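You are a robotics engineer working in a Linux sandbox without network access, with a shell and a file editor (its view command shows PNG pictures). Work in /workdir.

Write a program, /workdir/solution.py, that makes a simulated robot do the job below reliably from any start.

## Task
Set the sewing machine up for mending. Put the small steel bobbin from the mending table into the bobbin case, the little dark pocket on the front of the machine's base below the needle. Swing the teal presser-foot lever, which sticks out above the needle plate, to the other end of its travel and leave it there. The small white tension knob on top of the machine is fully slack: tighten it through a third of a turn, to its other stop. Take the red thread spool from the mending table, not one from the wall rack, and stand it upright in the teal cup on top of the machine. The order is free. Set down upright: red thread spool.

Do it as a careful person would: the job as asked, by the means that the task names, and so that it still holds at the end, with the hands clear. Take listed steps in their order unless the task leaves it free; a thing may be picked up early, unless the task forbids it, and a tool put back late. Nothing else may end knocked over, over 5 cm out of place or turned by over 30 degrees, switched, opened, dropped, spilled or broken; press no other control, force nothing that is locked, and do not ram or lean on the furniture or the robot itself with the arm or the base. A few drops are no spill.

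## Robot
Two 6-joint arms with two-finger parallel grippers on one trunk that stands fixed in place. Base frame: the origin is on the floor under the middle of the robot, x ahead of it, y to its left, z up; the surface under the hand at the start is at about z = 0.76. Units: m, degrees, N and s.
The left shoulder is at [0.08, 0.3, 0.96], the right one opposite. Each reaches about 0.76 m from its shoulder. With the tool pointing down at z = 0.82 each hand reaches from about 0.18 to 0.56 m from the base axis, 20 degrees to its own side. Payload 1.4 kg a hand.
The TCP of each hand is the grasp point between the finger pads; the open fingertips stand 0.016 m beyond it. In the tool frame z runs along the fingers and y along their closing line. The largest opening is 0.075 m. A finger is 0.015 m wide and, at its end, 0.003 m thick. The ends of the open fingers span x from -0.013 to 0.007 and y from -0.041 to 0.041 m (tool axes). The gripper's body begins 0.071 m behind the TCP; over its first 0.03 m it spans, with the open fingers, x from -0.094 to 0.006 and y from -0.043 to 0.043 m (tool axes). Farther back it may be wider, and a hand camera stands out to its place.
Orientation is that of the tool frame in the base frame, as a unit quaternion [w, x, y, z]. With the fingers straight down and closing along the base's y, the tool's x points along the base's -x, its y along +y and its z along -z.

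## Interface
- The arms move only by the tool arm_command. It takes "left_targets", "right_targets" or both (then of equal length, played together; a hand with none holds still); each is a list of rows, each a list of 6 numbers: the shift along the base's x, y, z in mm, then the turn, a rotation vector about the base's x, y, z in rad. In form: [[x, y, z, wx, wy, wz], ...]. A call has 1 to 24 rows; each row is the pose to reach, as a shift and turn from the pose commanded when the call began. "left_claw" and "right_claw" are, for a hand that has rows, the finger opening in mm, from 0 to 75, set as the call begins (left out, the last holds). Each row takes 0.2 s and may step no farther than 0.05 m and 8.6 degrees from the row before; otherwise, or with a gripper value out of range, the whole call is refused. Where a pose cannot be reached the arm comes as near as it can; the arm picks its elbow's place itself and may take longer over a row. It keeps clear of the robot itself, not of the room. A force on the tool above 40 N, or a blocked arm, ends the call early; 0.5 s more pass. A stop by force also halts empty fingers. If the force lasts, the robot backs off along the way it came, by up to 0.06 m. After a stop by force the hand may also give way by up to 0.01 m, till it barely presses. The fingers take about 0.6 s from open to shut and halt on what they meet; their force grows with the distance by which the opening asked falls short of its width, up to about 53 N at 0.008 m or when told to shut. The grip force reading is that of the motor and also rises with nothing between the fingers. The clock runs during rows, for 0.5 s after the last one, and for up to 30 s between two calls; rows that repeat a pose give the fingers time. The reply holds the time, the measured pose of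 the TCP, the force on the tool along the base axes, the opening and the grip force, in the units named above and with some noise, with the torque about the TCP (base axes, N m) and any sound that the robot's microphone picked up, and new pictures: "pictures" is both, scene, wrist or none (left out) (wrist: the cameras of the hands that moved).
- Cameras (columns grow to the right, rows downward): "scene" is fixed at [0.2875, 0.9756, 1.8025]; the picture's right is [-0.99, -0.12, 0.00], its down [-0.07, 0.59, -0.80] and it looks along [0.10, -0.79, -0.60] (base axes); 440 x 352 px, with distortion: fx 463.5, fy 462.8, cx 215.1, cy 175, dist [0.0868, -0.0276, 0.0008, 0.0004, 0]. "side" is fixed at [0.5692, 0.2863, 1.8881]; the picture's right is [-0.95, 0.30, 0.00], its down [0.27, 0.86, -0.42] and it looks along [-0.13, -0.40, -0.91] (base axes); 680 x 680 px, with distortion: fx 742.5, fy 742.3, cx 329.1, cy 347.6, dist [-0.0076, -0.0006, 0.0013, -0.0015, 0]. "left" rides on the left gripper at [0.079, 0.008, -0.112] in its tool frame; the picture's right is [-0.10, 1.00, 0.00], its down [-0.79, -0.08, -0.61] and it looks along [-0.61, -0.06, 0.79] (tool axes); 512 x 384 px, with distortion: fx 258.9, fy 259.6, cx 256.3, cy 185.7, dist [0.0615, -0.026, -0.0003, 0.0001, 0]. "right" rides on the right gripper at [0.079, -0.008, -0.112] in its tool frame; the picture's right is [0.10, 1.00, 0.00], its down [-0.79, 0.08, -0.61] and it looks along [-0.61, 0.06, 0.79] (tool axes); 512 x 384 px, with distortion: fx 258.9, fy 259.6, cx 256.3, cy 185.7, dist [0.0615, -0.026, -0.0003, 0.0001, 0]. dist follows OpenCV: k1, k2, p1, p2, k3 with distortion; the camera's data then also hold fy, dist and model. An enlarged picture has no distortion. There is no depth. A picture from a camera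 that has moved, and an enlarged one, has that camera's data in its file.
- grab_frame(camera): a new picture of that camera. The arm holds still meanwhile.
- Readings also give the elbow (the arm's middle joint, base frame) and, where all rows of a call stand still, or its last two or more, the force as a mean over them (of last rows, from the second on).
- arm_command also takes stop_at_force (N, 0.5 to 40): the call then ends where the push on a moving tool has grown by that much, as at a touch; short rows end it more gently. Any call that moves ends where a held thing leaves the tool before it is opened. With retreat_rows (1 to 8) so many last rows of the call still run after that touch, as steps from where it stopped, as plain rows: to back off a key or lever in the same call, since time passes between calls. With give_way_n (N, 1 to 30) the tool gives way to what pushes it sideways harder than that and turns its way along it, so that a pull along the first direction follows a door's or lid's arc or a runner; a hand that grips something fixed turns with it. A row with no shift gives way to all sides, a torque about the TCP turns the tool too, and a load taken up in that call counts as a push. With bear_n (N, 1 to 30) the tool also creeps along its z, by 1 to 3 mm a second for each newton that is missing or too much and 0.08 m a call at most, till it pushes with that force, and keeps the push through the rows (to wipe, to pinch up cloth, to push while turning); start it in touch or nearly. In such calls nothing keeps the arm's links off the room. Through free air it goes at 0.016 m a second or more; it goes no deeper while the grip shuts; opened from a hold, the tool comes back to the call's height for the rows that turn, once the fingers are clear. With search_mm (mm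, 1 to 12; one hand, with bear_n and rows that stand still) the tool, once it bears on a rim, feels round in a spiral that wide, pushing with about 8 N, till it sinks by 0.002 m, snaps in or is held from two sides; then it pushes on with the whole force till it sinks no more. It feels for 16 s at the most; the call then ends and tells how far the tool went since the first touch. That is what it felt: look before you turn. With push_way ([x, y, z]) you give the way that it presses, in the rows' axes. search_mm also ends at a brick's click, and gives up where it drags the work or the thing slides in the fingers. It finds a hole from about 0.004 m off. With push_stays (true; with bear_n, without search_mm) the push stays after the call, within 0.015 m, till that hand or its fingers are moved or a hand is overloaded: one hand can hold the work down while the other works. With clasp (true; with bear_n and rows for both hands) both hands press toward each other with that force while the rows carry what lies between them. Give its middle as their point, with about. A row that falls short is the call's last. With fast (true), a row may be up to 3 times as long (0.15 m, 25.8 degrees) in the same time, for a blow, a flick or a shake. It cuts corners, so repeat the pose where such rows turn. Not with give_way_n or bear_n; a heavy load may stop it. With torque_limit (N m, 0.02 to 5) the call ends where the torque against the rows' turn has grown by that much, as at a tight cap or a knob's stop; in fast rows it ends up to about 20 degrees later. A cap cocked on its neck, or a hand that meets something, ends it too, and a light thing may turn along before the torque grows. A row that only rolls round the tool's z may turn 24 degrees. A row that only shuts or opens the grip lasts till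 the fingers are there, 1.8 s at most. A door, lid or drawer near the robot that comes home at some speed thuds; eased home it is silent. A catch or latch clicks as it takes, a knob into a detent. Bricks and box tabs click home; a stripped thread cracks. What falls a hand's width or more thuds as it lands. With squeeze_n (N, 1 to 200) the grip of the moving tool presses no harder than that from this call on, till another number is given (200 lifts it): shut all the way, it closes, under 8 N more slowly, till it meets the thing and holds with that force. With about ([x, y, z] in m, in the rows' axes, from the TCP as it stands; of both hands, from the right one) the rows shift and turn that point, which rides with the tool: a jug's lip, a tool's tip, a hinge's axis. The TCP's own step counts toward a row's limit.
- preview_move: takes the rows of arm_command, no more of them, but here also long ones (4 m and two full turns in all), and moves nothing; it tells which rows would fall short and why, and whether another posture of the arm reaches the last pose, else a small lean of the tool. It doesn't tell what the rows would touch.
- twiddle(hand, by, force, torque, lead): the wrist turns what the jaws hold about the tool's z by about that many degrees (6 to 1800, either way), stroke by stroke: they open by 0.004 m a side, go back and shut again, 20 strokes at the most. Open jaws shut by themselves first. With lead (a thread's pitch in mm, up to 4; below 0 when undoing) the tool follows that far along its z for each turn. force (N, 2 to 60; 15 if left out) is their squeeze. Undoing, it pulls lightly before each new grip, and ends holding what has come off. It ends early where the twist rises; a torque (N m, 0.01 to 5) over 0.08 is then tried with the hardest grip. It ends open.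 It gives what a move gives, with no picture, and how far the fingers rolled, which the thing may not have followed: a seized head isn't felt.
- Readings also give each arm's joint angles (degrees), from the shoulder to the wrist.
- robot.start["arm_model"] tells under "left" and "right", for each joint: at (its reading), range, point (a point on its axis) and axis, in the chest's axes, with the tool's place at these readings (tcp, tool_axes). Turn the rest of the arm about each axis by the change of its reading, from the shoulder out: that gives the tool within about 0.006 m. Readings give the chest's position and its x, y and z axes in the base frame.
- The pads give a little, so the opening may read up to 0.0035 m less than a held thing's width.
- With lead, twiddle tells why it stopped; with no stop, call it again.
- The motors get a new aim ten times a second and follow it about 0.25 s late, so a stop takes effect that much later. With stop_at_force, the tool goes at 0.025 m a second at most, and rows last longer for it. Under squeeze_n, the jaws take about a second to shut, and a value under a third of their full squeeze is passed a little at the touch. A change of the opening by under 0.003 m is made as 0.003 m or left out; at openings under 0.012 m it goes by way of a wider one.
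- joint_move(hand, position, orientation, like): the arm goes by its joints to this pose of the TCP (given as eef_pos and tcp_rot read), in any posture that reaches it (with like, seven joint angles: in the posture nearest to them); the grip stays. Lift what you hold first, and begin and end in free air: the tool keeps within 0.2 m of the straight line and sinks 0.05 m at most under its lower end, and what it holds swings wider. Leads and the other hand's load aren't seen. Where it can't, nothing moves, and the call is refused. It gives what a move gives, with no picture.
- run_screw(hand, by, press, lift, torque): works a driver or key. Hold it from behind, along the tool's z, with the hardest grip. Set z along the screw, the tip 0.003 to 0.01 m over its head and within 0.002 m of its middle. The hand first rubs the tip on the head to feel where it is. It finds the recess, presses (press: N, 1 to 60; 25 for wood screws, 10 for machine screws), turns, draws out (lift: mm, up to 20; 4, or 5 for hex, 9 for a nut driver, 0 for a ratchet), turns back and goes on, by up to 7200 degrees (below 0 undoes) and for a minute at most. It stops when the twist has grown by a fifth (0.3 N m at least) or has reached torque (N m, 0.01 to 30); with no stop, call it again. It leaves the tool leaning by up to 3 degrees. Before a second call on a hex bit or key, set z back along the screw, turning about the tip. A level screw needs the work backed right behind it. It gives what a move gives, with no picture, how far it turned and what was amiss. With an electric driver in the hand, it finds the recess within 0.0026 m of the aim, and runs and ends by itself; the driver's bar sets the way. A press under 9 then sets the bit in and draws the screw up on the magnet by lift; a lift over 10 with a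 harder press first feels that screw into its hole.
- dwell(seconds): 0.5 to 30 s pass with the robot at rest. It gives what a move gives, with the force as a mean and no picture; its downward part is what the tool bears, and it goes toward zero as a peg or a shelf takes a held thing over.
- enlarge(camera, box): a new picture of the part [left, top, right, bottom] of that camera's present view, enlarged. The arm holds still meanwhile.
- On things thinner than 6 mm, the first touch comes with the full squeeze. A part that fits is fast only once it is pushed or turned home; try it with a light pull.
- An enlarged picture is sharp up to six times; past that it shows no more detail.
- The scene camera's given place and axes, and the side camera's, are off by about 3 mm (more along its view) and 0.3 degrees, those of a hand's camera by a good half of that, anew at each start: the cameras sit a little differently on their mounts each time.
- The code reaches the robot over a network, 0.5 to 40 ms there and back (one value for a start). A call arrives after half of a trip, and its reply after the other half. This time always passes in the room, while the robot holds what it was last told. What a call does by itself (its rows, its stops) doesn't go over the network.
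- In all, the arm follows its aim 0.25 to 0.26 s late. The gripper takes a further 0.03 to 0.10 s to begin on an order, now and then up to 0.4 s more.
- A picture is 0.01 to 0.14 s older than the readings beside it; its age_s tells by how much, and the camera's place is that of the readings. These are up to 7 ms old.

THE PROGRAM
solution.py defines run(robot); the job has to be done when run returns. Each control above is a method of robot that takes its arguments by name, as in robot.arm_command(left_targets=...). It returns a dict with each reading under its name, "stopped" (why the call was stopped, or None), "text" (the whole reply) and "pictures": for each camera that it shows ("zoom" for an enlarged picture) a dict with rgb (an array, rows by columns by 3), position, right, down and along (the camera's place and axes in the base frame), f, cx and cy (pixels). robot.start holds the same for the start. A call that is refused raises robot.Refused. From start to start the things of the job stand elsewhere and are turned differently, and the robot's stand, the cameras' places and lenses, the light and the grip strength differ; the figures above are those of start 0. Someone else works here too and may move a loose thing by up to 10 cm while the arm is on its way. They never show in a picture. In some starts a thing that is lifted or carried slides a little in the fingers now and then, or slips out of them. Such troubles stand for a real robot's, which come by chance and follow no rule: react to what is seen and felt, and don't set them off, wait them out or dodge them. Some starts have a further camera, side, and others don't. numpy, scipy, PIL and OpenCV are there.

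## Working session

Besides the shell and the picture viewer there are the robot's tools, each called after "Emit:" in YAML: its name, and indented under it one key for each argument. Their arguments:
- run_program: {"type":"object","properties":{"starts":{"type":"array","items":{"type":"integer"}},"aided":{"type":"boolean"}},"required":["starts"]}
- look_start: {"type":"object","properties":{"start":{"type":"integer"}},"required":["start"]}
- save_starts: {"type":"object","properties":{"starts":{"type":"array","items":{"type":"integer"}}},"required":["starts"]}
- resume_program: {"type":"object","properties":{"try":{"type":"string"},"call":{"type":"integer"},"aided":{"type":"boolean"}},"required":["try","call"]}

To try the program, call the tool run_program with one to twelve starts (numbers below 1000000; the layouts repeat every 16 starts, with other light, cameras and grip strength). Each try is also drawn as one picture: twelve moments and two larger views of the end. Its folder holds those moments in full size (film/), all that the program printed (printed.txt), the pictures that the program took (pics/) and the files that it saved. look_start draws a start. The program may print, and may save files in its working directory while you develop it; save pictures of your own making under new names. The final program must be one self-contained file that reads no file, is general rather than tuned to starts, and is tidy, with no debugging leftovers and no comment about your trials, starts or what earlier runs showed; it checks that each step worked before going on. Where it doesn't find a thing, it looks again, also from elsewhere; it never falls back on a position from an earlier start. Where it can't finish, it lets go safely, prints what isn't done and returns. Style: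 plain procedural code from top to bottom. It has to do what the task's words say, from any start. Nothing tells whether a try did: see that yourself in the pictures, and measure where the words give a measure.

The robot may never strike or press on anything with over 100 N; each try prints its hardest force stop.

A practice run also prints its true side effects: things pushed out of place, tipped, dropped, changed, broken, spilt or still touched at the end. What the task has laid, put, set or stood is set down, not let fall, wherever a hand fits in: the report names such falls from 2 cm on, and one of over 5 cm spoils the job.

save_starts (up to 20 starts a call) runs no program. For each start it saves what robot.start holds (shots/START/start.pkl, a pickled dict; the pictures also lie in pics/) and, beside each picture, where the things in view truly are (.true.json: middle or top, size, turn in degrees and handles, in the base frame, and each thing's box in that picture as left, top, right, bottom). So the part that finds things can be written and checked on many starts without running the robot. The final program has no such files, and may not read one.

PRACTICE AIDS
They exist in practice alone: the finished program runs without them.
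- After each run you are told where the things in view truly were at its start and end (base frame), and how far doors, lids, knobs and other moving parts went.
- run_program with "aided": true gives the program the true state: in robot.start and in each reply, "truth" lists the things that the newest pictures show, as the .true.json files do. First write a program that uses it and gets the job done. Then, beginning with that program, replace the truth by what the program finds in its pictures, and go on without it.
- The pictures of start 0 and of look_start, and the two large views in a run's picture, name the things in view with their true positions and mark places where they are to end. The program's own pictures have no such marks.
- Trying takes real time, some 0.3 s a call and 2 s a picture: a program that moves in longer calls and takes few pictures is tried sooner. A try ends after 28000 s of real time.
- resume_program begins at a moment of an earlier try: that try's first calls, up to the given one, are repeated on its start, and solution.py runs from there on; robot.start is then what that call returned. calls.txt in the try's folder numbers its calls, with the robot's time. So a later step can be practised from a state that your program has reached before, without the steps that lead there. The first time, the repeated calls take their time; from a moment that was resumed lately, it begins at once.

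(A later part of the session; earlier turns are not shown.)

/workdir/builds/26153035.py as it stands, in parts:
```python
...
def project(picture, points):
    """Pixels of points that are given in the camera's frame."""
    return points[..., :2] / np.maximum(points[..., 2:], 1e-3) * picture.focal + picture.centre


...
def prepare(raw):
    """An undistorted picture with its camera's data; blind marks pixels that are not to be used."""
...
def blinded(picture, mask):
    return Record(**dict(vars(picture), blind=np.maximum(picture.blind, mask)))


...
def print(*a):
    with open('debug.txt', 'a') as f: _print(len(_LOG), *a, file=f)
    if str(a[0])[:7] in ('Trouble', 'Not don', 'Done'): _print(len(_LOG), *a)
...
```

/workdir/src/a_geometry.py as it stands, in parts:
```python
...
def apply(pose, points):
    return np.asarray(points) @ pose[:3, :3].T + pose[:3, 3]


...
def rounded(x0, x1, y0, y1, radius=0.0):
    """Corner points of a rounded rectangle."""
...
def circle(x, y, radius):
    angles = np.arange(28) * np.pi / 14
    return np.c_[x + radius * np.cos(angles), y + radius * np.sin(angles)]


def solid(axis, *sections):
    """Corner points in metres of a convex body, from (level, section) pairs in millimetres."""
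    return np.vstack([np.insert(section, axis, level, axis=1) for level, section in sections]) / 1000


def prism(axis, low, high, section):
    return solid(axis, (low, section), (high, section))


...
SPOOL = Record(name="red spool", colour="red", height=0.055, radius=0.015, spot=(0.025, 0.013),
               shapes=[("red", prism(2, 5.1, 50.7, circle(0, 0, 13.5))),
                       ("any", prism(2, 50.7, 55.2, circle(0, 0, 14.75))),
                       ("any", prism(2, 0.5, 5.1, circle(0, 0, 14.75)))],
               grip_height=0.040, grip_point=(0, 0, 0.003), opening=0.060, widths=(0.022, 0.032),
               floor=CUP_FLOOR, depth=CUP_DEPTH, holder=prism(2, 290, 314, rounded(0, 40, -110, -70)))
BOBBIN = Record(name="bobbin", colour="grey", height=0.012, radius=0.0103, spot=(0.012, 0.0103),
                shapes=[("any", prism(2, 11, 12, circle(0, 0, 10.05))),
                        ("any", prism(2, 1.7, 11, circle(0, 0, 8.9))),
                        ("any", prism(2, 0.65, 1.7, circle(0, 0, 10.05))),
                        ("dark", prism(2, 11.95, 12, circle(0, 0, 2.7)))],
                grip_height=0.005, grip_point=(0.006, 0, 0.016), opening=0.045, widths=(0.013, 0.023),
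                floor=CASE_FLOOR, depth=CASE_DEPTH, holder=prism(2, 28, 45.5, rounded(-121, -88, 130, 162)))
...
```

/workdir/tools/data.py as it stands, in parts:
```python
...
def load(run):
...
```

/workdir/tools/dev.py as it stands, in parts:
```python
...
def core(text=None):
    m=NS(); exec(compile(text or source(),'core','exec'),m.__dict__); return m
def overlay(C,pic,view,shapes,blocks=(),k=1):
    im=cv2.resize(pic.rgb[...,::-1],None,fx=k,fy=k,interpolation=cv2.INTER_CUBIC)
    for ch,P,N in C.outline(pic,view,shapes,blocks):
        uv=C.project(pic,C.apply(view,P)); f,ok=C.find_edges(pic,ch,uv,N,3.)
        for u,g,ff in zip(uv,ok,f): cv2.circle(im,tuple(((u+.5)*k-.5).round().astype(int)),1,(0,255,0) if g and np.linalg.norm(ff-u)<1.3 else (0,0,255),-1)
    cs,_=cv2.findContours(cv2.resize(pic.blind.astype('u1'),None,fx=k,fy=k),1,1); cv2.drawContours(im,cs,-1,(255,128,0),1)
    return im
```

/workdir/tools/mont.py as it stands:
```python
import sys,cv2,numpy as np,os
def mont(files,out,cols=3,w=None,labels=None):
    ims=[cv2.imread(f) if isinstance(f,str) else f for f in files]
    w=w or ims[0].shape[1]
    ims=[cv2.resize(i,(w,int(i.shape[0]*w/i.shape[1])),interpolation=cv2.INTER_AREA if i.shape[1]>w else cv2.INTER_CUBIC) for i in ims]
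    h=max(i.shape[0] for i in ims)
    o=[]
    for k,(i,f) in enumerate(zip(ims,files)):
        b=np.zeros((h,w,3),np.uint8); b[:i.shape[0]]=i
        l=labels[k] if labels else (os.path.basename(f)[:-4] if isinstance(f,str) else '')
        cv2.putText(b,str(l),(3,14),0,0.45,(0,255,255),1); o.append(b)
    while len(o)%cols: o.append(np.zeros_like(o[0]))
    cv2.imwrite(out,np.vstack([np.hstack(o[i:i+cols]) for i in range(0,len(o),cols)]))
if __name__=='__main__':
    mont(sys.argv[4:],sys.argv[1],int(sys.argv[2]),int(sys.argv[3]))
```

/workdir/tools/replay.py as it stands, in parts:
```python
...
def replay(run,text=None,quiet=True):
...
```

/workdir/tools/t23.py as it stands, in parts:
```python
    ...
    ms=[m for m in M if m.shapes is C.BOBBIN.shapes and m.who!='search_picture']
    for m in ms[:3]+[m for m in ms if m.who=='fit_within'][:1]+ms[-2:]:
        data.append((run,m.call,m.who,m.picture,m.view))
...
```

```bash
cd /workdir; cat src/e_table.py src/f_job.py
```

```text
# ---------------------------------------------------------------- finding loose things on the table

CELL = 0.002
TABLE_GRID = np.stack(np.meshgrid(np.arange(-0.36, -0.07, CELL), np.arange(-0.44, 0.48, CELL), [0.0],
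                                  indexing="ij"), -1)[:, :, 0]


def coloured(picture, colour):
    """The pixels that are red, grey or white."""
    light = picture.channels["seam"] + 5
    if colour == "red":
        return picture.channels["red"] > 0.4 * light
    return (-picture.channels["plain"] < 0.22 * light) & (light > (135 if colour == "white" else 30))


def spots(picture, view, colour, height, radius, least):
    """Places on the table over which a round spot of a colour lies at that height, the clearest first."""
    pixels = project(picture, apply(view, TABLE_GRID + height * UP))
    machine = cover(picture, view, [body for _, body in MACHINE] + [CASE], 1)
    seen = 1 - sample(np.maximum(picture.blind, machine), pixels)
    found = sample(coloured(picture, colour).astype("f4"), pixels) * seen
    span = np.arange(-15, 16) * CELL / radius
    distance = np.hypot(*np.meshgrid(span, span))
    disc, ring = distance < 0.85, abs(distance - 1.55) < 0.25
    disc_found, disc_seen, ring_found, ring_seen = (cv2.filter2D(image, -1, kernel / kernel.sum())
                                                    for kernel in (disc, ring) for image in (found, seen))
    score = disc_found / (disc_seen + 0.01) - ring_found / (ring_seen + 0.01)
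    score = cv2.GaussianBlur(score * (disc_seen > 0.7) * (ring_seen > 0.4), (0, 0), 1)
    peaks = (score > least) & (score == cv2.dilate(score, np.ones((21, 21), "u1")))
    return TABLE_GRID[peaks][np.argsort(-score[peaks])]


def on_table(values):
    """The pose of a thing that stands on the table."""
    return frame((values[0], values[1], 0))


def search_picture(robot, camera, picture, view, thing, hide=lambda picture: picture):
    """The place of a thing, if an enlargement of one of the likely spots shows its outline."""
    for place in spots(hide(picture), view, thing.colour, *thing.spot, 0.45)[:4]:
        middle = apply(view, place + thing.spot[0] * UP)
        closer = hide(close_up(robot, camera, picture, middle, 0.06))
        closer_view = inverse(closer.pose) @ picture.pose @ view
        spread = np.diag([0.3 * thing.height] * 2 + [1]) ** 2
        fit = match(closer, thing.shapes, thing.blocks, lambda values: closer_view @ on_table(values), place, spread, 3000, 5)
        print("  candidate", camera, thing.name, place * 1000, fit.values * 1000, fit.hits, round(fit.share, 2))
        if fit.share > 0.5 and fit.hits >= 10:
            return fit.values
    return None


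def survey(arm, thing):
    """Look over the table for a thing; gives its place and the boxes of what else stands about."""
    sign = 1 if arm.side == "left" else -1
    place, boxes = None, []
    for y, yaw in ((0.13, 0), (0.0, -20), (0.23, 0), (-0.1, -30), (0.08, 25)):
        pose = hand_pose((-0.26, sign * y + 0.02, 0.2), sign * yaw, 15)
        if plan(arm, [pose]) is None:
            continue
        move(arm, pose)
        for camera in [arm.side] + fixed_cameras(arm.robot):
            if camera == arm.side:
                picture = look(arm)
                view, hide = camera_view(arm, picture, arm.belief), lambda picture: without_gripper(arm, picture)
            else:
                picture = snapshot(arm.robot, camera)
                view, hide = inverse(picture.pose) @ arm.machine, lambda picture: picture
            for other, colour in ((SPOOL, "white"), (BOBBIN, "grey")):
                boxes += [[spot - other.radius * (1 - UP), spot + other.radius * (1 - UP) + other.height * UP]
                          for spot in spots(hide(picture), view, colour, other.height, other.radius, 0.7)]
            if place is None:
                place = search_picture(arm.robot, camera, picture, view, thing, hide)
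        if place is not None:
            return place, [box for box in boxes if length(np.mean(box, 0)[:2] - place[:2]) > 0.022]
    raise Trouble(f"the {thing.name} is not to be seen on the table")


def fixed_cameras(robot):
    return [camera for camera in ("side", "scene") if camera in robot.start["pictures"]]


def track(arm, thing, tries=0):
    """Refine the belief about the hand and a thing on the table; tells whether the thing is still there."""
    picture = look(arm)
    middle = apply(on_table(arm.belief[THING]), thing.height / 2 * UP)
    closer = without_gripper(arm, look_closer(arm, picture, middle, 0.02 + thing.height / 2))
    fit = match(closer, thing.shapes, thing.blocks, lambda belief: camera_view(arm, closer, belief) @ on_table(belief[THING]),
                arm.belief, arm.covariance, tries, 10)
    there = fit.share > 0.45 and fit.hits >= 8 and fit.surprise < 5
    print("  track", thing.name, fit.values[THING][:2] * 1000, fit.hits, round(fit.share, 2), round(fit.surprise, 1), picture.placed)
    if there:
        arm.belief, arm.covariance = fit.values, fit.covariance
    return there


# ---------------------------------------------------------------- getting ready

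def find_machine_frame(robot):
    """The machine's frame in the base frame."""
    ahead, spread = np.array([0.64, -0.03, TABLE_HEIGHT, 0]), np.diag([0.06, 0.1, 0.004, 0.12]) ** 2
    for tries in (20000, 30000, 45000, 60000):
        for camera in fixed_cameras(robot):
            picture = snapshot(robot, camera)
            fit = match(picture, MACHINE, MACHINE_BLOCKS,
                        lambda values: inverse(picture.pose) @ frame(values[:3], values[3] * UP), ahead, spread, tries, 5)
            if fit.hits >= 50 and fit.share > 0.42:
                return frame(fit.values[:3], fit.values[3] * UP)
    raise Trouble("the sewing machine is not to be seen")


def heading(arm, place):
    """The direction from the arm's shoulder to a place, in degrees."""
    way = place - apply(inverse(arm.machine), arm.points[0])
    return np.degrees(np.arctan2(way[1], way[0]))


def standby(arm, height=0.25, tilt=42):
    """A pose in free air in front of the machine."""
    place = np.array([-0.25, 0.14 if arm.side == "left" else -0.07, height])
    return hand_pose(place, 0.7 * heading(arm, place), tilt)


def park(arm):
    move(arm, inverse(arm.machine) @ arm.rest_pose)


def calibrate(arm):
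    """Show the machine to the hand's camera from a few poses."""
    seen = 0
    for height, tilt in ((0.25, 42), (0.32, 58), (0.2, 30), (0.27, 35), (0.22, 50)):
        move(arm, standby(arm, height, tilt))
        seen += look(arm, 0 if seen else 20000).placed
        if seen == 2:
            return
    raise Trouble(f"the {arm.side} camera does not make out the machine")


def backed(pose, back, up):
    """The pose drawn back from where the fingers point, and raised."""
    way = pose[:3, 2] * (1 - UP)
    return shifted(pose, up * UP - back * way / length(way))


def withdraw(arm):
    """Lift the hand clear of its work and bring it to the front of the machine."""
    for lift in (0.03, 0.02, 0.01):
        raised = shifted(tool_pose(arm), lift * UP)
        front = shifted(raised, (min(0, -0.2 - raised[0, 3]), 0, max(0, 0.1 - raised[2, 3])))
        if plan(arm, [raised, front, standby(arm)]) is not None:
            break
    move(arm, raised, step=0.008, free=False)
    move(arm, front, standby(arm))


# ---------------------------------------------------------------- the tension knob

def knob_pose(yaw, tilt):
    way = frame(turn=np.radians(yaw) * UP)[:3, 0]
    return hand_pose(KNOB + 0.005 * way + 0.004 * UP, yaw, tilt, TIP)


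def knob_stroke(arm):
    """The widest clockwise stroke round the knob that the arm manages: (worth, tilt, first yaw, last yaw)."""
    options = [(0, 0, 0, 0)]
    yaws = np.arange(35, -36, -5) if arm.side == "left" else np.arange(45, -26, -5)
    for tilt in (60, 66, 72, 78, 84):
        reached = [yaw for yaw in yaws if posture(arm, shifted(knob_pose(yaw, tilt), 0.025 * UP)) is not None]
        if reached:
            options.append((reached[0] - reached[-1] - 0.3 * (tilt - 60), tilt, reached[0], reached[-1]))
    return max(options)


def pointer_angle(arm):
    """Which way the red mark on top of the knob lies, in degrees; None if no camera makes it out."""
    span = np.arange(-0.028, 0.028, 0.00025)
    grid = np.stack(np.meshgrid(span, span, [KNOB_HEIGHT]), -1)[:, :, 0] + KNOB
    for camera in fixed_cameras(arm.robot):
        picture = snapshot(arm.robot, camera)
        closer = close_up(arm.robot, camera, picture, apply(inverse(picture.pose) @ arm.machine, grid.mean((0, 1))), 0.04)
        red = sample(closer.channels["red"], project(closer, apply(inverse(closer.pose) @ arm.machine, grid))).ravel()
        if red.max() > 20:
            spread, axes = np.linalg.eigh(np.cov(grid[..., :2].reshape(-1, 2).T, aweights=(red - 0.4 * red.max()).clip(0)))
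            print("  pointer", camera, red.max(), np.sqrt(spread) * 1000, (np.degrees(np.arctan2(axes[1, 1], axes[0, 1])) + 90) % 180 - 90)
            if 3 * spread[0] < spread[1] < 0.003 ** 2:
                return (np.degrees(np.arctan2(axes[1, 1], axes[0, 1])) + 90) % 180 - 90
    return None


def turn_knob(arm):
    _, tilt, first, last = knob_stroke(arm)
    print("knob", arm.side, tilt, first, last)
    facing = np.clip(heading(arm, KNOB), last, first)
    hover = backed(knob_pose(facing, tilt), 0.07, 0.025)
    move(arm, standby(arm))
    set_grip(arm, 0.05)
    pointer = POINTER_SLACK
    for _ in range(7):
        move(arm, backed(hover, 0.06, 0.02))
        look(arm)
        move(arm, hover)
        look_closer(arm, look(arm), KNOB, 0.09)
        move(arm, backed(knob_pose(facing, tilt), 0.015, 0.02))
        move(arm, *[shifted(knob_pose(yaw, tilt), 0.02 * UP) for yaw in np.linspace(facing, first, 5)])
        look(arm)
        move(arm, knob_pose(first, tilt), step=0.005)
        settle(arm, knob_pose(first, tilt), TIP, 0.0015)
        print("  miss", difference(knob_pose(first, tilt), tool_pose(arm))[:3] * 1000)
        stroke = min(first - last, pointer - POINTER_TIGHT + 12) if 0.012 < set_grip(arm, 0, 10) < 0.032 else 0
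        print("  gap", arm.gap, "stroke", stroke)
        move(arm, *[knob_pose(yaw, tilt) for yaw in np.linspace(first, first - stroke, 16)], free=False)
        set_grip(arm, 0.05)
        move(arm, shifted(knob_pose(first - stroke, tilt), 0.022 * UP), step=0.008)
        move(arm, hover, backed(hover, 0.06, 0.02))
        expected, seen = pointer - 0.9 * stroke, pointer_angle(arm)
        pointer = expected if seen is None else seen
        if expected < POINTER_TIGHT - 3 and pointer < POINTER_TIGHT + 4:
            return
    raise Trouble("the knob did not come to its stop")


# ---------------------------------------------------------------- the presser-foot lever

def lever_frame(angle):
    return frame(LEVER_PIVOT, (0, -np.radians(angle), 0))


def lever_angle(arm, expected):
    """How far the lever is swung down, in degrees; None if it is not made out."""
    picture = look(arm)
    closer = look_closer(arm, picture, apply(lever_frame(expected), (-LEVER_LENGTH, 0, 0)), 0.06)
    view = camera_view(arm, closer, arm.belief)
    fit = match(without_gripper(arm, closer), PADDLE, [], lambda values: view @ frame(values[1:]) @ lever_frame(values[0]),
                np.array([expected, 0, 0, 0]), np.diag([20, 0.001, 0.001, 0.001]) ** 2, 3000, 5)
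    print("  lever", fit.values * [1, 1000, 1000, 1000], fit.hits, round(fit.share, 2))
    return fit.values[0] if fit.share > 0.5 else None


def swing_lever(arm):
    def pressing(angle, above=0.0):
        return hand_pose(apply(lever_frame(angle), (-LEVER_LENGTH, 0, 0.0034 + above)), -10, 60, TIP)
    watching = backed(pressing(0), 0.07, 0.03)
    move(arm, standby(arm), watching)
    set_grip(arm, 0, 20)
    for beyond in (4, 7, 10):
        lever_angle(arm, 0)
        move(arm, pressing(0, 0.012))
        settle(arm, pressing(0, 0.012), TIP, 0.002)
        behind = move(arm, *map(pressing, np.linspace(0, LEVER_TRAVEL + beyond, 14)), step=0.006, free=False)
        print("  behind", np.degrees(behind), difference(pressing(LEVER_TRAVEL + beyond), tool_pose(arm))[:3] * 1000)
        move(arm, backed(pressing(LEVER_TRAVEL, 0.015), 0.02, 0), watching)
        angle = lever_angle(arm, LEVER_TRAVEL)
        if angle is not None and angle > LEVER_TRAVEL - 2.5:
            return
    raise Trouble("the lever did not go to its end")


# ---------------------------------------------------------------- the spool and the bobbin

def clearance(pose, opening, boxes):
    """The least distance between the hand with its camera and some boxes."""
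    camera = solid(0, (-10, rounded(-15, 15, -170, -140)), (95, rounded(-22, 22, -140, -100)))
    parts = np.linspace(0, 1, 9)[:, None, None, None]
    points = np.vstack([(body * parts + body[:, None] * (1 - parts)).reshape(-1, 3)
                        for body in gripper_bodies(opening) + [camera]])
    points, boxes = apply(pose, points), np.array(boxes)
    return length(np.maximum(0, np.maximum(boxes[:, :1] - points, points - boxes[:, 1:])), axis=2).min()


def grasp_pose(arm, thing, yaw, tilt):
    return hand_pose(apply(on_table(arm.belief[THING]), thing.grip_height * UP), yaw, tilt, thing.grip_point)


APPROACH = ((0.05, 0.085), (0.03, 0.035), (0.0, 0.0))


def best_yaw(arm, thing, tilt, boxes):
    """The heading from which the hand gets at the thing with room to spare."""
    boxes = boxes + [[body.min(0), body.max(0)] for body in MACHINE_BOXES + [CASE]] + [apply(inverse(arm.machine), ROBOT_STAND)]
    natural, options = heading(arm, on_table(arm.belief[THING])[:3, 3]), []
    for offset in range(-90, 91, 5):
        poses = [backed(grasp_pose(arm, thing, natural + offset, tilt), *offsets) for offsets in APPROACH]
        if all(posture(arm, pose) is not None for pose in poses):
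            room = min(clearance(pose, thing.opening, boxes) for pose in poses)
            options.append((min(room, 0.025) - 0.0001 * abs(offset), room, natural + offset))
    if not options or max(options)[1] <= 0:
        raise Trouble(f"the hand cannot get at the {thing.name}")
    print("  yaw", natural, max(options))
    return max(options)[2]


def holding(arm):
    least, most = arm.load.thing.widths
    return least < arm.gap < most


def pick_up(arm, thing, tilt):
    """Take a thing from the table; tells whether it is in the hand."""
    set_grip(arm, thing.opening)
    place, boxes = survey(arm, thing)
    arm.belief[THING] = place
    arm.covariance[THING] = arm.covariance[:, THING] = 0
    arm.covariance[THING, THING] = np.diag([0.008, 0.008, 1]) ** 2
    yaw = best_yaw(arm, thing, tilt, boxes)
    for stage, offsets in enumerate(APPROACH):
        move(arm, backed(grasp_pose(arm, thing, yaw, tilt), *offsets), step=0.008 if stage else 0.025)
        if not track(arm, thing, 0 if stage else 3000):
            move(arm, backed(grasp_pose(arm, thing, yaw, tilt), *APPROACH[0]))
            return False
    print("  settle", 1000 * settle(arm, grasp_pose(arm, thing, yaw, tilt), thing.grip_point))
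    print("  gap", set_grip(arm, 0, 30))
    pose = inverse(tool_pose(arm)) @ on_table(arm.belief[THING]) @ frame(turn=np.radians(yaw) * UP)
    pose[1, 3] -= apply(pose, thing.grip_height * UP)[1]
    arm.load = Record(thing=thing, pose=pose)
    DEV_LOAD(arm, "gripped")
    move(arm, shifted(tool_pose(arm), 0.02 * UP), step=0.006, free=False)
    watch_load(arm)
    DEV_LOAD(arm, "lifted")
    move(arm, shifted(tool_pose(arm), 0.06 * UP))
    return holding(arm)


def DEV_LOAD(arm, tag=""):
    thing = arm.load.thing
    truth = {t["name"]: t for t in arm.robot.grab_frame(camera=arm.side).get("truth", [])}
    start = {t["name"]: t for t in arm.robot.start.get("truth", [])}
    name = "red thread spool" if thing is SPOOL else "wound bobbin"
    pose = tool_pose(arm) @ arm.load.pose
    if name in truth and "sewing machine tension dial" in start:
        centre = np.array(truth[name]["centre"]) - start["sewing machine tension dial"]["pivot"] + KNOB
        print("  ", tag, "foot", (pose[:3, 3] - thing.floor) * 1000, "est-true", (apply(pose, thing.height / 2 * UP) - centre) * 1000,
              "tilt", round(np.degrees(np.arccos(min(1, pose[2, 2])))), truth[name]["tilt"], "gap", arm.gap)


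def watch_load(arm):
    """Look at the held thing and at the machine behind it."""
    if not holding(arm):
        raise Trouble(f"the {arm.load.thing.name} has slipped out of the fingers")
    thing = arm.load.thing
    closer = look_closer(arm, look(arm), (tool_pose(arm) @ arm.load.pose)[:3, 3], 0.02 + thing.height / 2)
    find_load(arm, closer)


def over_place(arm, height, yaw, tilt, ahead=0.0):
    """The tool pose that has the held thing's foot at a height over the floor of its place."""
    return hand_pose(arm.load.thing.floor + (ahead, 0, height), yaw, tilt, arm.load.pose[:3, 3])


def bring_near(arm, yaw, tilt):
    """Carry the held thing to just before its place; gives the two poses passed on the way."""
    near = backed(over_place(arm, arm.load.thing.depth, yaw, tilt), 0.05, 0.025)
    front = near.copy()
    front[0, 3] = min(-0.17, near[0, 3] - 0.03)
    for pose in (front, near):
        move(arm, pose)
        watch_load(arm)
        DEV_LOAD(arm, "near")
    return near


def let_go(arm, near):
    thing = arm.load.thing
    set_grip(arm, arm.gap + (0.01 if thing is BOBBIN else 0.025))
    print("  opened", arm.gap)
    arm.load = None
    move(arm, backed(tool_pose(arm), 0.005, 0.02), step=0.005, free=False)
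    move(arm, near)
    if not seated(arm, thing):
        print("Trouble: not seated", thing.name)


def seated(arm, thing):
    """Whether the hand's camera sees the thing stand upright in its place."""
    closer = look_closer(arm, look(arm), thing.floor + thing.height / 2 * UP, 0.02 + thing.height / 2)
    view = camera_view(arm, closer, arm.belief)
    fit = match(without_gripper(arm, closer), thing.shapes, thing.blocks + faces([thing.holder]),
                lambda values: view @ frame(thing.floor + values[:3], values[3:]), np.zeros(6),
                np.diag([0.003, 0.003, 0.001, 0.015, 0.015, 0.001]) ** 2, 3000, 5)
    print("  seated", fit.values * [1000, 1000, 1000, 57, 57, 57], fit.hits, round(fit.share, 2), round(fit.surprise, 1))
    return fit.share > 0.55 and fit.hits >= 12 and fit.surprise < 4.5


def place_spool(arm):
    yaw = heading(arm, CUP_FLOOR)
    for tilt in range(60, 80):
        angles = posture(arm, hand_pose(CUP_FLOOR + 0.084 * UP, yaw, tilt))
        if angles is not None and angles[2] > np.radians(38):
            break
    print("spool", yaw, tilt)
    if not any(pick_up(arm, SPOOL, min(tilt, 62)) for _ in range(4)):
        raise Trouble("no spool")
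    near = bring_near(arm, yaw, tilt)
    for ahead in (0, -0.002, 0.002):
        move(arm, over_place(arm, CUP_DEPTH + 0.027, yaw, tilt, ahead), step=0.012)
        watch_load(arm)
        DEV_LOAD(arm, "high")
        move(arm, over_place(arm, CUP_DEPTH + 0.015, yaw, tilt, ahead), step=0.004)
        watch_load(arm)
        DEV_LOAD(arm, "hover")
        settle(arm, over_place(arm, CUP_DEPTH + 0.015, yaw, tilt, ahead), arm.load.pose[:3, 3], 0.0007, (0, 1, 0))
        DEV_LOAD(arm, "settled")
        lean = (tool_pose(arm) @ arm.load.pose)[0, 2]
        move(arm, over_place(arm, CUP_DEPTH - 0.006, yaw, tilt, ahead), over_place(arm, 0, yaw, tilt, -0.01 * lean), step=0.003, free=False)
        DEV_LOAD(arm, "down")
        if (tool_pose(arm) @ arm.load.pose)[2, 3] < CUP_FLOOR[2] + 0.009:
            break
    let_go(arm, near)


def place_bobbin(arm):
    if not any(pick_up(arm, BOBBIN, 48) for _ in range(4)):
        raise Trouble("no bobbin")
    near = bring_near(arm, -5, 48)
    move(arm, over_place(arm, CASE_DEPTH + 0.016, -5, 48), step=0.012)
    watch_load(arm)
    DEV_LOAD(arm, "high")
    move(arm, over_place(arm, CASE_DEPTH + 0.005, -5, 48, 0.001), step=0.004)
    watch_load(arm)
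    print("  settle", settle(arm, over_place(arm, CASE_DEPTH + 0.005, -5, 48, 0.001), arm.load.pose[:3, 3]))
    DEV_LOAD(arm, "hover")
    pose = tool_pose(arm)
    reach = apply(pose, TIP)[2] - (pose @ arm.load.pose)[2, 3]
    lowest = CASE_DEPTH + 0.001 - reach
    print("  reach", reach * 1000)
    move(arm, over_place(arm, lowest, -5, 48, 0.001), step=0.002, free=False)
    DEV_LOAD(arm, "down")
    move(arm, over_place(arm, lowest, -5, 48, -0.0015), step=0.001, free=False)
    DEV_LOAD(arm, "back")
    let_go(arm, near)


def attempt(name, step, arm):
    """Do a step, if need be more than once, and bring the arm back to rest."""
    for _ in range(3):
        try:
            step(arm)
            done = True
        except (Trouble, arm.robot.Refused) as trouble:
            print(f"Trouble with the {name}: {trouble}")
            done = False
        arm.load = None
        withdraw(arm)
        if done:
            break
    park(arm)


def run(robot):
    machine = find_machine_frame(robot)
    left, right = arms = [new_arm(robot, side, machine) for side in ("left", "right")]
    for arm in arms:
        find_fingers(arm, prepare(robot.start["pictures"][arm.side]))
        park(arm)
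    for arm in arms:
        calibrate(arm)
        park(arm)
    attempt("tension knob", turn_knob, max(arms, key=knob_stroke))
    attempt("red spool", place_spool, right)
    attempt("lever", swing_lever, left)
    attempt("bobbin", place_bobbin, left)
```

```bash
cd /workdir; cat tools/build.py tools/logwrap.py tools/dev.py tools/replay.py tools/truth.py tools/summ.py tools/t19.py tools/t25.py; ls runs | tail -30; ls exp
```

```text
import sys; sys.path.insert(0,'/workdir/tools')
from dev import source
s=source()
args=sys.argv[1:]
if args and args[0]!='final':
    for a in args:
        if a!='log': s+='\n\n'+open(a).read()
    s+='\n\n'+open('/workdir/tools/logwrap.py').read()
import time; b=time.strftime('%d%H%M%S'); s=s.replace("name='start',","name='start', build='%s',"%b); open('/workdir/builds/%s.py'%b,'w').write(s)
open('/workdir/solution.py','w').write(s); compile(s,'solution.py','exec'); print(len(s.splitlines()),'lines')
import pickle, traceback
np.set_printoptions(suppress=True, linewidth=200, precision=1)
_LOG = []
_print = print
def print(*a):
    with open('debug.txt', 'a') as f: _print(len(_LOG), *a, file=f)
    if str(a[0])[:7] in ('Trouble', 'Not don', 'Done'): _print(len(_LOG), *a)
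class _Robot:
    def __init__(self, robot):
        self.robot, self.start, self.Refused = robot, robot.start, robot.Refused
        _LOG.append(dict(name='start', args={}, reply=robot.start))
    def __getattr__(self, name):
        def call(**k):
            r = getattr(self.robot, name)(**k)
            kept = dict(r)
            if kept.get('pictures'):
                kept['pictures'] = {n: dict(p, rgb=None, png=cv2.imencode('.png', p['rgb'])[1]) for n, p in r['pictures'].items()}
            _LOG.append(dict(name=name, args=k, reply=kept))
            return r
        return call
_run = run
def run(robot):
    try:
        _run(_Robot(robot))
    except Exception:
        traceback.print_exc(file=__import__('sys').stdout)
    finally:
        pickle.dump(_LOG, open('log.pkl', 'wb'))
import sys,os,pickle,glob,json,numpy as np,cv2
sys.path.insert(0,'/workdir/tools')
from mont import mont
np.set_printoptions(suppress=True,linewidth=200,precision=2)
def source(): return ''.join(open(f).read() for f in sorted(glob.glob('/workdir/src/[a-z]_*.py')))
class NS: pass
def core(text=None):
    m=NS(); exec(compile(text or source(),'core','exec'),m.__dict__); return m
def overlay(C,pic,view,shapes,blocks=(),k=1):
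    im=cv2.resize(pic.rgb[...,::-1],None,fx=k,fy=k,interpolation=cv2.INTER_CUBIC)
    for ch,P,N in C.outline(pic,view,shapes,blocks):
        uv=C.project(pic,C.apply(view,P)); f,ok=C.find_edges(pic,ch,uv,N,3.)
        for u,g,ff in zip(uv,ok,f): cv2.circle(im,tuple(((u+.5)*k-.5).round().astype(int)),1,(0,255,0) if g and np.linalg.norm(ff-u)<1.3 else (0,0,255),-1)
    cs,_=cv2.findContours(cv2.resize(pic.blind.astype('u1'),None,fx=k,fy=k),1,1); cv2.drawContours(im,cs,-1,(255,128,0),1)
    return im
from dev import *
import io,contextlib
class End(Exception): pass
class Fake:
    class Refused(Exception): pass
    def __init__(s,L): s.L=L; s.i=0; s.start=L[0]['reply']
    def __getattr__(s,name):
        def call(**k):
            s.i+=1
            if s.i>=len(s.L) or s.L[s.i]['name']!=name: raise End('%d %s'%(s.i,name))
            return s.L[s.i]['reply']
        return call
def rundir(run): return sorted(glob.glob(f'/workdir/runs/{run}*'))[0]
def loadlog(run):
    L=pickle.load(open(rundir(run)+'/log.pkl','rb'))
    for e in L:
        for p in (e['reply'].get('pictures') or {}).values():
            if p['rgb'] is None: p['rgb']=cv2.imdecode(p['png'],1)
    return L
def replay(run,text=None,quiet=True):
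    L=loadlog(run); d=rundir(run)
    if text is None:
        f=d+'/solution.py' if os.path.exists(d+'/solution.py') else '/workdir/builds/'+L[0].get('build','last')+'.py'
        text=open(f).read().split('import pickle, traceback')[0]
    C=core(text); F=Fake(L); M=[]; m0=C.match
    def match(picture,shapes,blocks,view_of,mean,cov,*a,**k):
        r=m0(picture,shapes,blocks,view_of,mean,cov,*a,**k)
        M.append(C.Record(call=F.i,who=sys._getframe(1).f_code.co_name,picture=picture,shapes=shapes,blocks=blocks,view=view_of(r.values),view0=view_of(mean),fit=r,mean=mean,cov=cov,a=a,views=(view_of(r.values),C.twists(view_of,r.values)))); return r
    C.match=match; out=io.StringIO()
    with contextlib.redirect_stdout(out):
        try: C.run(F)
        except End as e: print('END',e)
    if not quiet: print(out.getvalue())
    return C,L,M
def show(C,M,cols=4,w=470,out='/workdir/tmp/m.png',flip=True):
    ims=[overlay(C,m.picture,m.view,m.shapes,m.blocks) for m in M]
    mont([i[::-1,::-1].copy() if flip else i for i in ims],out,cols,w,['%d %s h%d s%.2f'%(m.call,m.who,m.fit.hits,m.fit.share) for m in M])
def pics(L,calls,cols=4,w=470,out='/workdir/tmp/m.png'):
    ims=[];lab=[]
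    for i in calls:
        for n,p in (L[i]['reply'].get('pictures') or {}).items():
            cam=L[i]['args'].get('camera',n); im=p['rgb'][...,::-1]
            ims.append((im[::-1,::-1] if cam in('left','right') else im).copy()); lab.append('%d %s'%(i,cam))
    mont(ims,out,cols,w,lab)
import json,glob,pickle,numpy as np
def truth(s):
    d={}
    for f in sorted(glob.glob(f'/workdir/shots/{s}/pics/*.true.json')):
        for t in json.load(open(f))['things']:
            d.setdefault(t['name'],t)
    return d
def start(s): return pickle.load(open(f'/workdir/shots/{s}/start.pkl','rb'))
import sys,glob,re
for d in sorted(glob.glob(f'/workdir/runs/{sys.argv[1]}*')):
    print('==',d[14:])
    for l in open(d+'/debug.txt'):
        if re.search(sys.argv[2],l): print(' '.join(l.split())[:140])
from replay import *
C=core()
def trace(run,name,a,b,side):
    L=loadlog(run); O=np.array({t['name']:t for t in L[0]['reply']['truth']}['sewing machine tension dial']['pivot'])-C.KNOB
    for i,e in enumerate(L):
        if a<=i<=b:
            T={t['name']:t for t in e['reply'].get('truth',[])}; t=T.get(name); r=e['reply']
            print(i,e['name'],t and ((np.array(t['centre'])-O)*1000,t.get('tilt'),t.get('yaw'),t['size']),r.get(side+'_finger_gap'),r.get(side+'_grasp_force'),r.get(side+'_force'),r.get('stopped'))
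if __name__=='__main__':
    trace(sys.argv[1],{'b':'wound bobbin','s':'red thread spool'}[sys.argv[2]],int(sys.argv[3]),int(sys.argv[4]),sys.argv[5])
from replay import *
N=core()
for run in('012_start13','013_start5','013_start8'):
    C,L,M=replay(run)
    for name in('SPOOL','BOBBIN'):
        ms=[m for m in M if m.who=='find_load' and m.shapes is getattr(C,name).shapes]; th=getattr(N,name); v=ms[0].view0; last=0
        for m in ms:
            if m.call==last: continue
            last=m.call; p=N.prepare(L[m.call]['reply']['pictures']['zoom']); out=[]
            p0=N.prepare(L[ms[0].call]['reply']['pictures']['zoom'])
            for pic in (N.blinded(p,m.picture.blind),p):
                f=N.match(pic,th.shapes,th.blocks,lambda x:v@N.frame(x[:3],x[3:]),np.zeros(6),np.diag([.003,.001,.004,.03,.1,.001])**2,6000,6)
                out.append('%s %d %.2f'%((f.values[:5]*[1000,1000,1000,57,57]).round(1),f.hits,f.share))
            print(run,name,m.call,' | '.join(out))
003_start10
004_start10
005_start14
006_start1000
006_start12
006_start21
006_start4
007_start4
008_start4
009_start4
010_start4
011_start13
012_start13
013_start15
013_start3
013_start5
013_start8
014_start0
014_start1
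014_start2
014_start6
014_start7
e1.py
e2.py
```

```bash
cd /workdir; python3 - <<'E'
import re
p='src/a_geometry.py'; s=open(p).read()
old=s[s.index('BOBBIN = Record'):s.index('                grip_height=0.005')]
new='''BOBBIN = Record(name="bobbin", colour="grey", height=0.012, radius=0.0103, spot=(0.012, 0.0103),
                shapes=[("any", prism(2, 10.6, 11.7, circle(0, 0, 10.17))),
                        ("any", prism(2, 1.2, 10.6, circle(0, 0, 8.98))),
                        ("any", prism(2, 0.1, 1.2, circle(0, 0, 10.17))),
                        ("dark", prism(2, 11.65, 11.7, circle(0, 0, 2.8)))],
'''
open(p,'w').write(s.replace(old,new))
E
cd tools; cat > t26.py <<'E'
from replay import *
import sys
N=core()
ims=[];lab=[]
for run in sys.argv[1:]:
    C,L,M=replay(run)
    ms=[m for m in M if m.shapes is C.BOBBIN.shapes]
    sel=[m for m in ms if m.who=='track'][-2:]+[m for m in ms if m.who=='fit_within'][-1:]+[m for m in ms if m.who=='seated'][-1:]
    for m in sel:
        im=m.picture.rgb[...,::-1]
        c=C.project(m.picture,C.apply(m.view,[0,0,.006])); r=int(0.02*m.picture.focal[0]/C.apply(m.view,[0,0,.006])[2])
        im=cv2.getRectSubPix(np.ascontiguousarray(im),(2*r,2*r),tuple(map(float,c)))
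        ims.append(im[::-1,::-1].copy()); lab.append('%s %d %s'%(run[4:],m.call,m.who))
mont(ims,'/workdir/tmp/m.png',4,300,lab)
E
python3 t26.py 014_start1 014_start0 013_start5 014_start7
```

```text
(no output)
```

View /workdir/tmp/m.png

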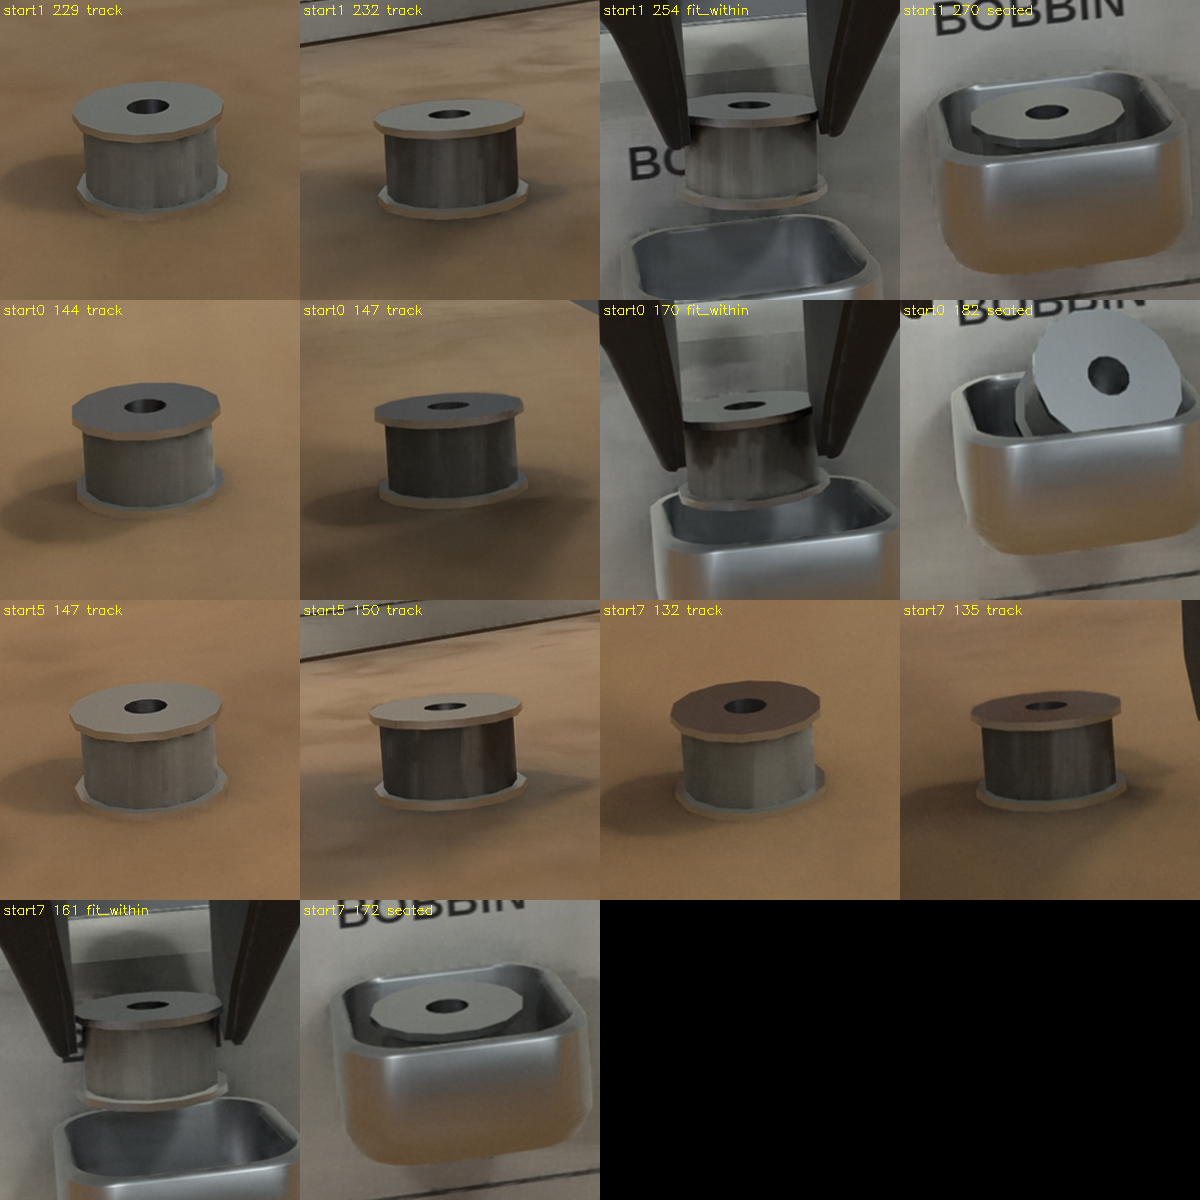

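```bash
cd /workdir; python3 tools/summ.py 01[234] 'gripped|lifted|high|hover|down|back|near' | awk '/==/{print; n=0} /gap 0.01/{print}' | cut -c1-120 | sed 's/foot \[[^]]*\]//' | head -90
```

```text
== 012_start13Traceback (most recent call last):
  File "/workdir/tools/summ.py", line 4, in <module>
    for l in open(d+'/debug.txt'):
             ~~~~^^^^^^^^^^^^^^^^
FileNotFoundError: [Errno 2] No such file or directory: '/workdir/runs/012_start13/debug.txt'
```

```bash
cd /workdir; python3 tools/summ.py 01[34] 'gripped|lifted|hover|down|back' | awk '/==/{printf "\n%s ", $2} /gap 0.01/{match($0,/est-true \[[^]]*\]/); printf "%s %s ", $2, substr($0,RSTART+9,RLENGTH-9)}'; echo; cat tools/t24.py | head -40
```

```text
013_start15 
013_start3 
013_start5 gripped [ 0. 2.3 -1. ] lifted [-0.8 2.1 -1.2] hover [-3.1 -0.7 -0.6] down [-2.6 1.8 -1.2] 
013_start8 gripped [ 0.6 0.1 -0. ] lifted [-0.3 0.2 -1.2] hover [-2.1 -1.8 -0.6] down [-2.2 -0.9 -1. ] 
014_start0 gripped [1.6 6.9 0. ] lifted [1.3 6.6 1. ] hover [-1.8 -0.2 1.6] down [-2.9 -0.8 -0.2] back [-3. -1.4 0.4] 
014_start1 gripped [-3.5 1.3 0. ] lifted [-1.4 -0.7 -1. ] hover [-2.3 -0.2 0. ] down [-2.3 0.7 -1.3] back [-2.9 -1.3 -0.6] 
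014_start2 gripped [-2. 2.8 -0. ] lifted [-1.4 3.4 0.7] hover [-2.3 -2. 0. ] down [-0.5 0.9 -0.6] back [-2.1 -2. 0. ] 
014_start6 gripped [ 1.5 -1. -0. ] lifted [1.3 1.7 0.3] hover [-1.2 0.6 0.1] down [-1.9 -1.1 -0.6] back [-1.1 -0.6 0.2] 
014_start7 gripped [ 1.6 0.2 -0. ] lifted [ 1.6 -0.9 0. ] hover [-1.7 0.1 0.3] down [-1.1 0.1 0. ] back [-1.4 -0.5 0.6] 
from dev import *
C=core(); D=pickle.load(open('../tmp/bob.pkl','rb'))
def bobbin(p): return [("any",C.prism(2,p[0],11.7,C.circle(0,0,p[1]))),("any",C.prism(2,p[2],p[0],C.circle(0,0,p[3]))),("any",C.prism(2,p[4],p[2],C.circle(0,0,p[1]))),("dark",C.prism(2,11.65,11.7,C.circle(0,0,p[5])))]
p=np.array([10.65,10.17,1.15,9.05,.1,2.75]); n=len(p); D=[(a,b,c,C.Record(**q),v) for a,b,c,q,v in D]; ims=[];lab=[]
for run,call,who,pic,v in D:
    if who=='seated' or run[-1]=='1': ims.append(overlay(C,pic,v,C.BOBBIN.shapes,C.BOBBIN.blocks+(C.faces([C.BOBBIN.holder])*0))[::-1,::-1][60:320,110:410].copy()); lab.append('%s %d'%(run[4:],call))
mont(ims[:18],'../tmp/m.png',5,360,lab)
D=[d for d in D if d[2]!='seated']; views=[]
for run,call,who,pic,v in D:
    sh=bobbin(p); bl=C.faces(b for _,b in sh[:3])
    f=C.match(pic,sh,bl,lambda x:v@C.frame(x[:3],x[3:]),np.zeros(6),np.diag([.002,.002,.002,.01,.01,.01])**2,3000,6); views.append(v@C.frame(f.values[:3],f.values[3:]))
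    e=C.inverse(v)[:3,3]; e[2]=0; e/=-np.linalg.norm(e)
    print(run,call,who,'away %.1f up %.1f'%(f.values[:3]@e*1000,f.values[2]*1000),f.hits,round(f.share,2))
off=np.zeros((len(D),6)); p0=p.copy()
for reach in(4,3,3):
    rows=[];rhs=[]
    for i,(d,v) in enumerate(zip(D,views)):
        pic=d[3]; sh=bobbin(p); bl=C.faces(b for _,b in sh[:3]); v=v@C.frame(off[i,:3]/1000,off[i,3:]/100)
        for k,s in enumerate(sh):
            for ch,Q,Nn in C.outline(pic,v,[s],bl):
                uv=C.project(pic,C.apply(v,Q)); f,ok=C.find_edges(pic,ch,uv,Nn,reach); r=((f-uv)*Nn).sum(1); w=ok/(1+(3*r/reach)**2)
                W=np.linalg.pinv(np.c_[s[1],np.ones(len(s[1]))]); J=np.zeros((len(Q),n+6*len(D)))
                for a in range(n):
                    dd=(bobbin(p+np.eye(n)[a]*.01)[k][1]-s[1]); dQ=np.c_[Q,np.ones(len(Q))]@W@dd
                    J[:,a]=((C.project(pic,C.apply(v,Q+dQ))-uv)*Nn).sum(1)/.01
                for a in range(6):
                    e=np.eye(6)[a]*.01; J[:,n+6*i+a]=((C.project(pic,C.apply(v@C.frame(e[:3]/1000,e[3:]/100),Q))-uv)*Nn).sum(1)/.01
                rows.append(J*w[:,None]); rhs.append(r*w)
    pr=np.r_[[.5,1e4,.5,.5,.5,.5],[.1,.1,.1,1,1,1]*len(D)]; A=np.vstack(rows+[np.diag(pr)]); b=np.concatenate(rhs+[-pr*np.r_[p-p0,off.ravel()]])
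    x=np.linalg.lstsq(A,b,rcond=None)[0]; p=p+x[:n]; off+=x[n:].reshape(-1,6)
print(p)
```

```bash
cd /workdir/tools; cat > t27.py <<'E'
from replay import *
D=[]
for run in ('012_start13','013_start5','013_start8','014_start0','014_start1','014_start2','014_start6','014_start7'):
    C,L,M=replay(run)
    for m in M:
        kind=None
        if m.shapes is C.BOBBIN.shapes: kind=m.who
        elif m.shapes is C.SPOOL.shapes: kind='s_'+m.who
        elif m.who=='find_machine':
            c=C.apply(m.view,C.CASE_FLOOR); u=C.project(m.picture,c)
            if 0<c[2]<0.3 and (u>20).all() and u[0]<490 and u[1]<360: kind='case'
        if kind:
            raw=list(L[m.call]['reply']['pictures'].values())[0]
            T={t['name']:t for t in L[m.call]['reply'].get('truth',[])}
            O=np.array({t['name']:t for t in L[0]['reply']['truth']}['sewing machine tension dial']['pivot'])-C.KNOB
            D.append(dict(run=run,call=m.call,kind=kind,raw={k:v for k,v in raw.items() if k!='png'},blind=m.picture.blind.astype('u1'),view=m.view,view0=m.view0,truth=T,O=O,share=m.fit.share,hits=m.fit.hits))
pickle.dump(D,open('../tmp/D.pkl','wb'))
import collections; print(collections.Counter(d['kind'] for d in D))
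E
python3 t27.py; cat > t28.py <<'E'
from dev import *
C=core(); D=pickle.load(open('../tmp/D.pkl','rb'))
def case(p): return [("any",C.solid(2,(p[0],C.rounded(-105-p[1],-105+p[1],146-p[1],146+p[1],p[2])))),("any",C.solid(2,(p[0],C.rounded(-105-p[3],-105+p[3],146-p[3],146+p[3],p[4])))),("any",C.prism(2,p[5],p[0],C.rounded(-105-p[1],-105+p[1],146-p[1],146+p[1],p[2])))]
p=np.array([47,15.5,7,14,6,30.])
ims=[]
for run in ('014_start1','014_start7','013_start5'):
  for d in [d for d in D if d['kind']=='case' and d['run']==run and d['raw']['f']>400][-4:]:
    pic=C.blinded(C.prepare(d['raw']),d['blind'].astype('f4'))
    ims.append(overlay(C,pic,d['view'],case(p))[::-1,::-1].copy())
mont(ims,'../tmp/m.png',4,470)
E
python3 t28.py
```

```text
Still running in the background as job /tmp/bash_jobs.1000/d7ecc821f8c1 (pid 3584).
```

View /workdir/tmp/m.png

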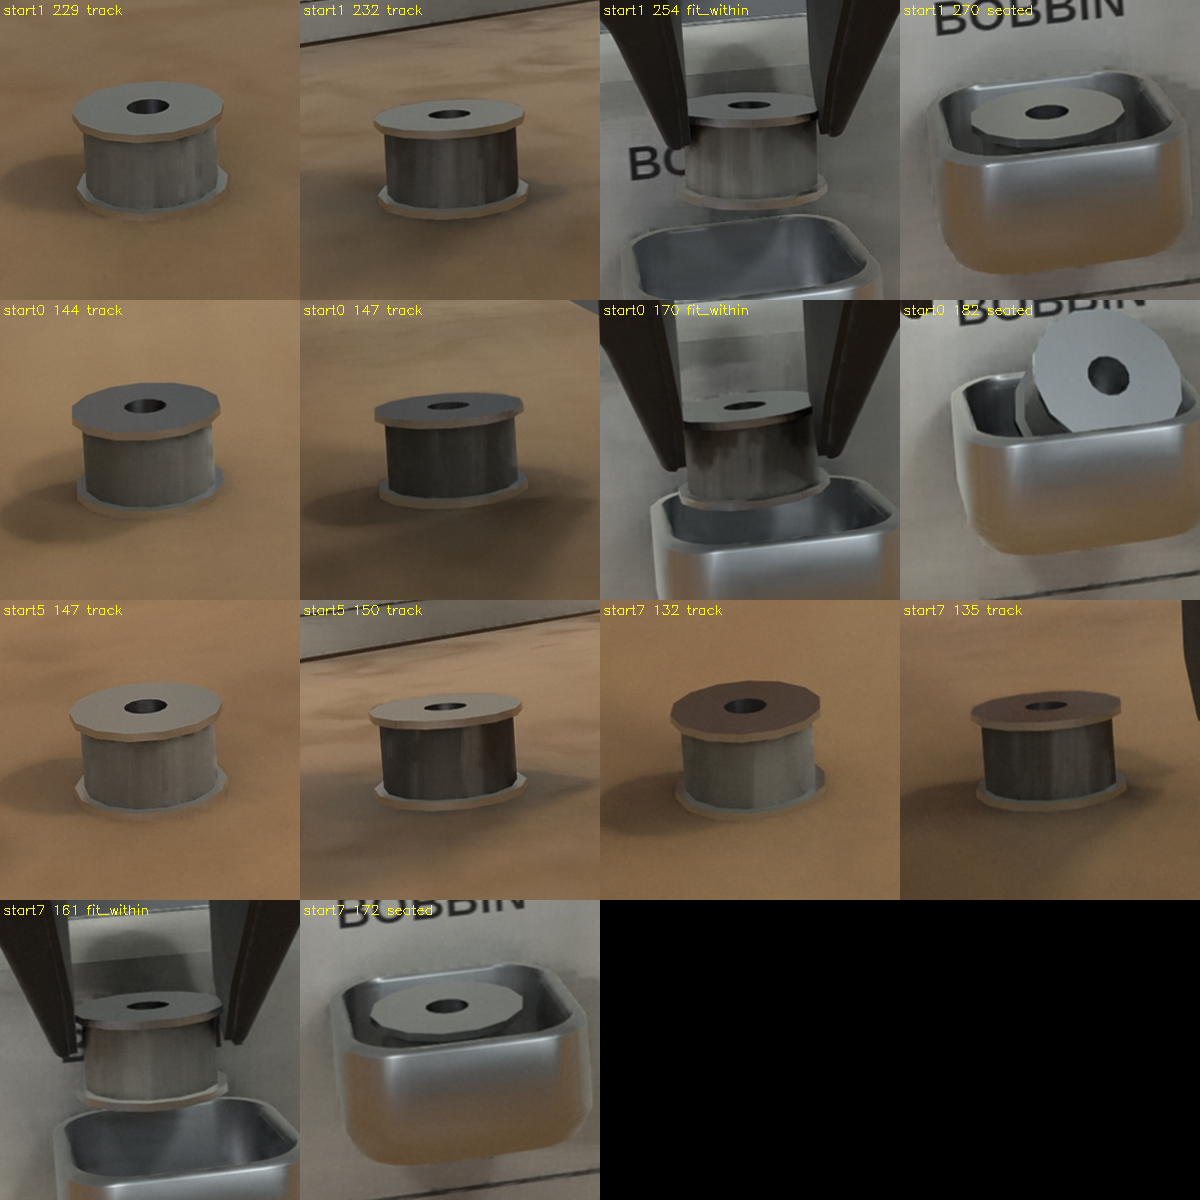

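```bash
nproc; uptime; ps aux --sort=-%cpu | head -5 | cut -c1-200; free -m; cat /tmp/bash_jobs.1000/d7ecc821f8c1/std*
```

```text
2
 15:59:46 up  2:32,  0 users,  load average: 3.54, 2.74, 1.62
USER       PID %CPU %MEM    VSZ   RSS TTY      STAT START   TIME COMMAND
agent     3614 12.5  0.0   7112  2960 ?        R    15:59   0:00 ps aux --sort=-%cpu
root        51  5.9  0.0      0     0 ?        S    13:27   9:01 [kswapd0]
agent     3616  2.5  0.0   7696   452 ?        S    15:59   0:00 cut -c1-200
               total        used        free      shared  buff/cache   available
Mem:            3984        3900          83          13          46          83
Swap:              0           0           0
```

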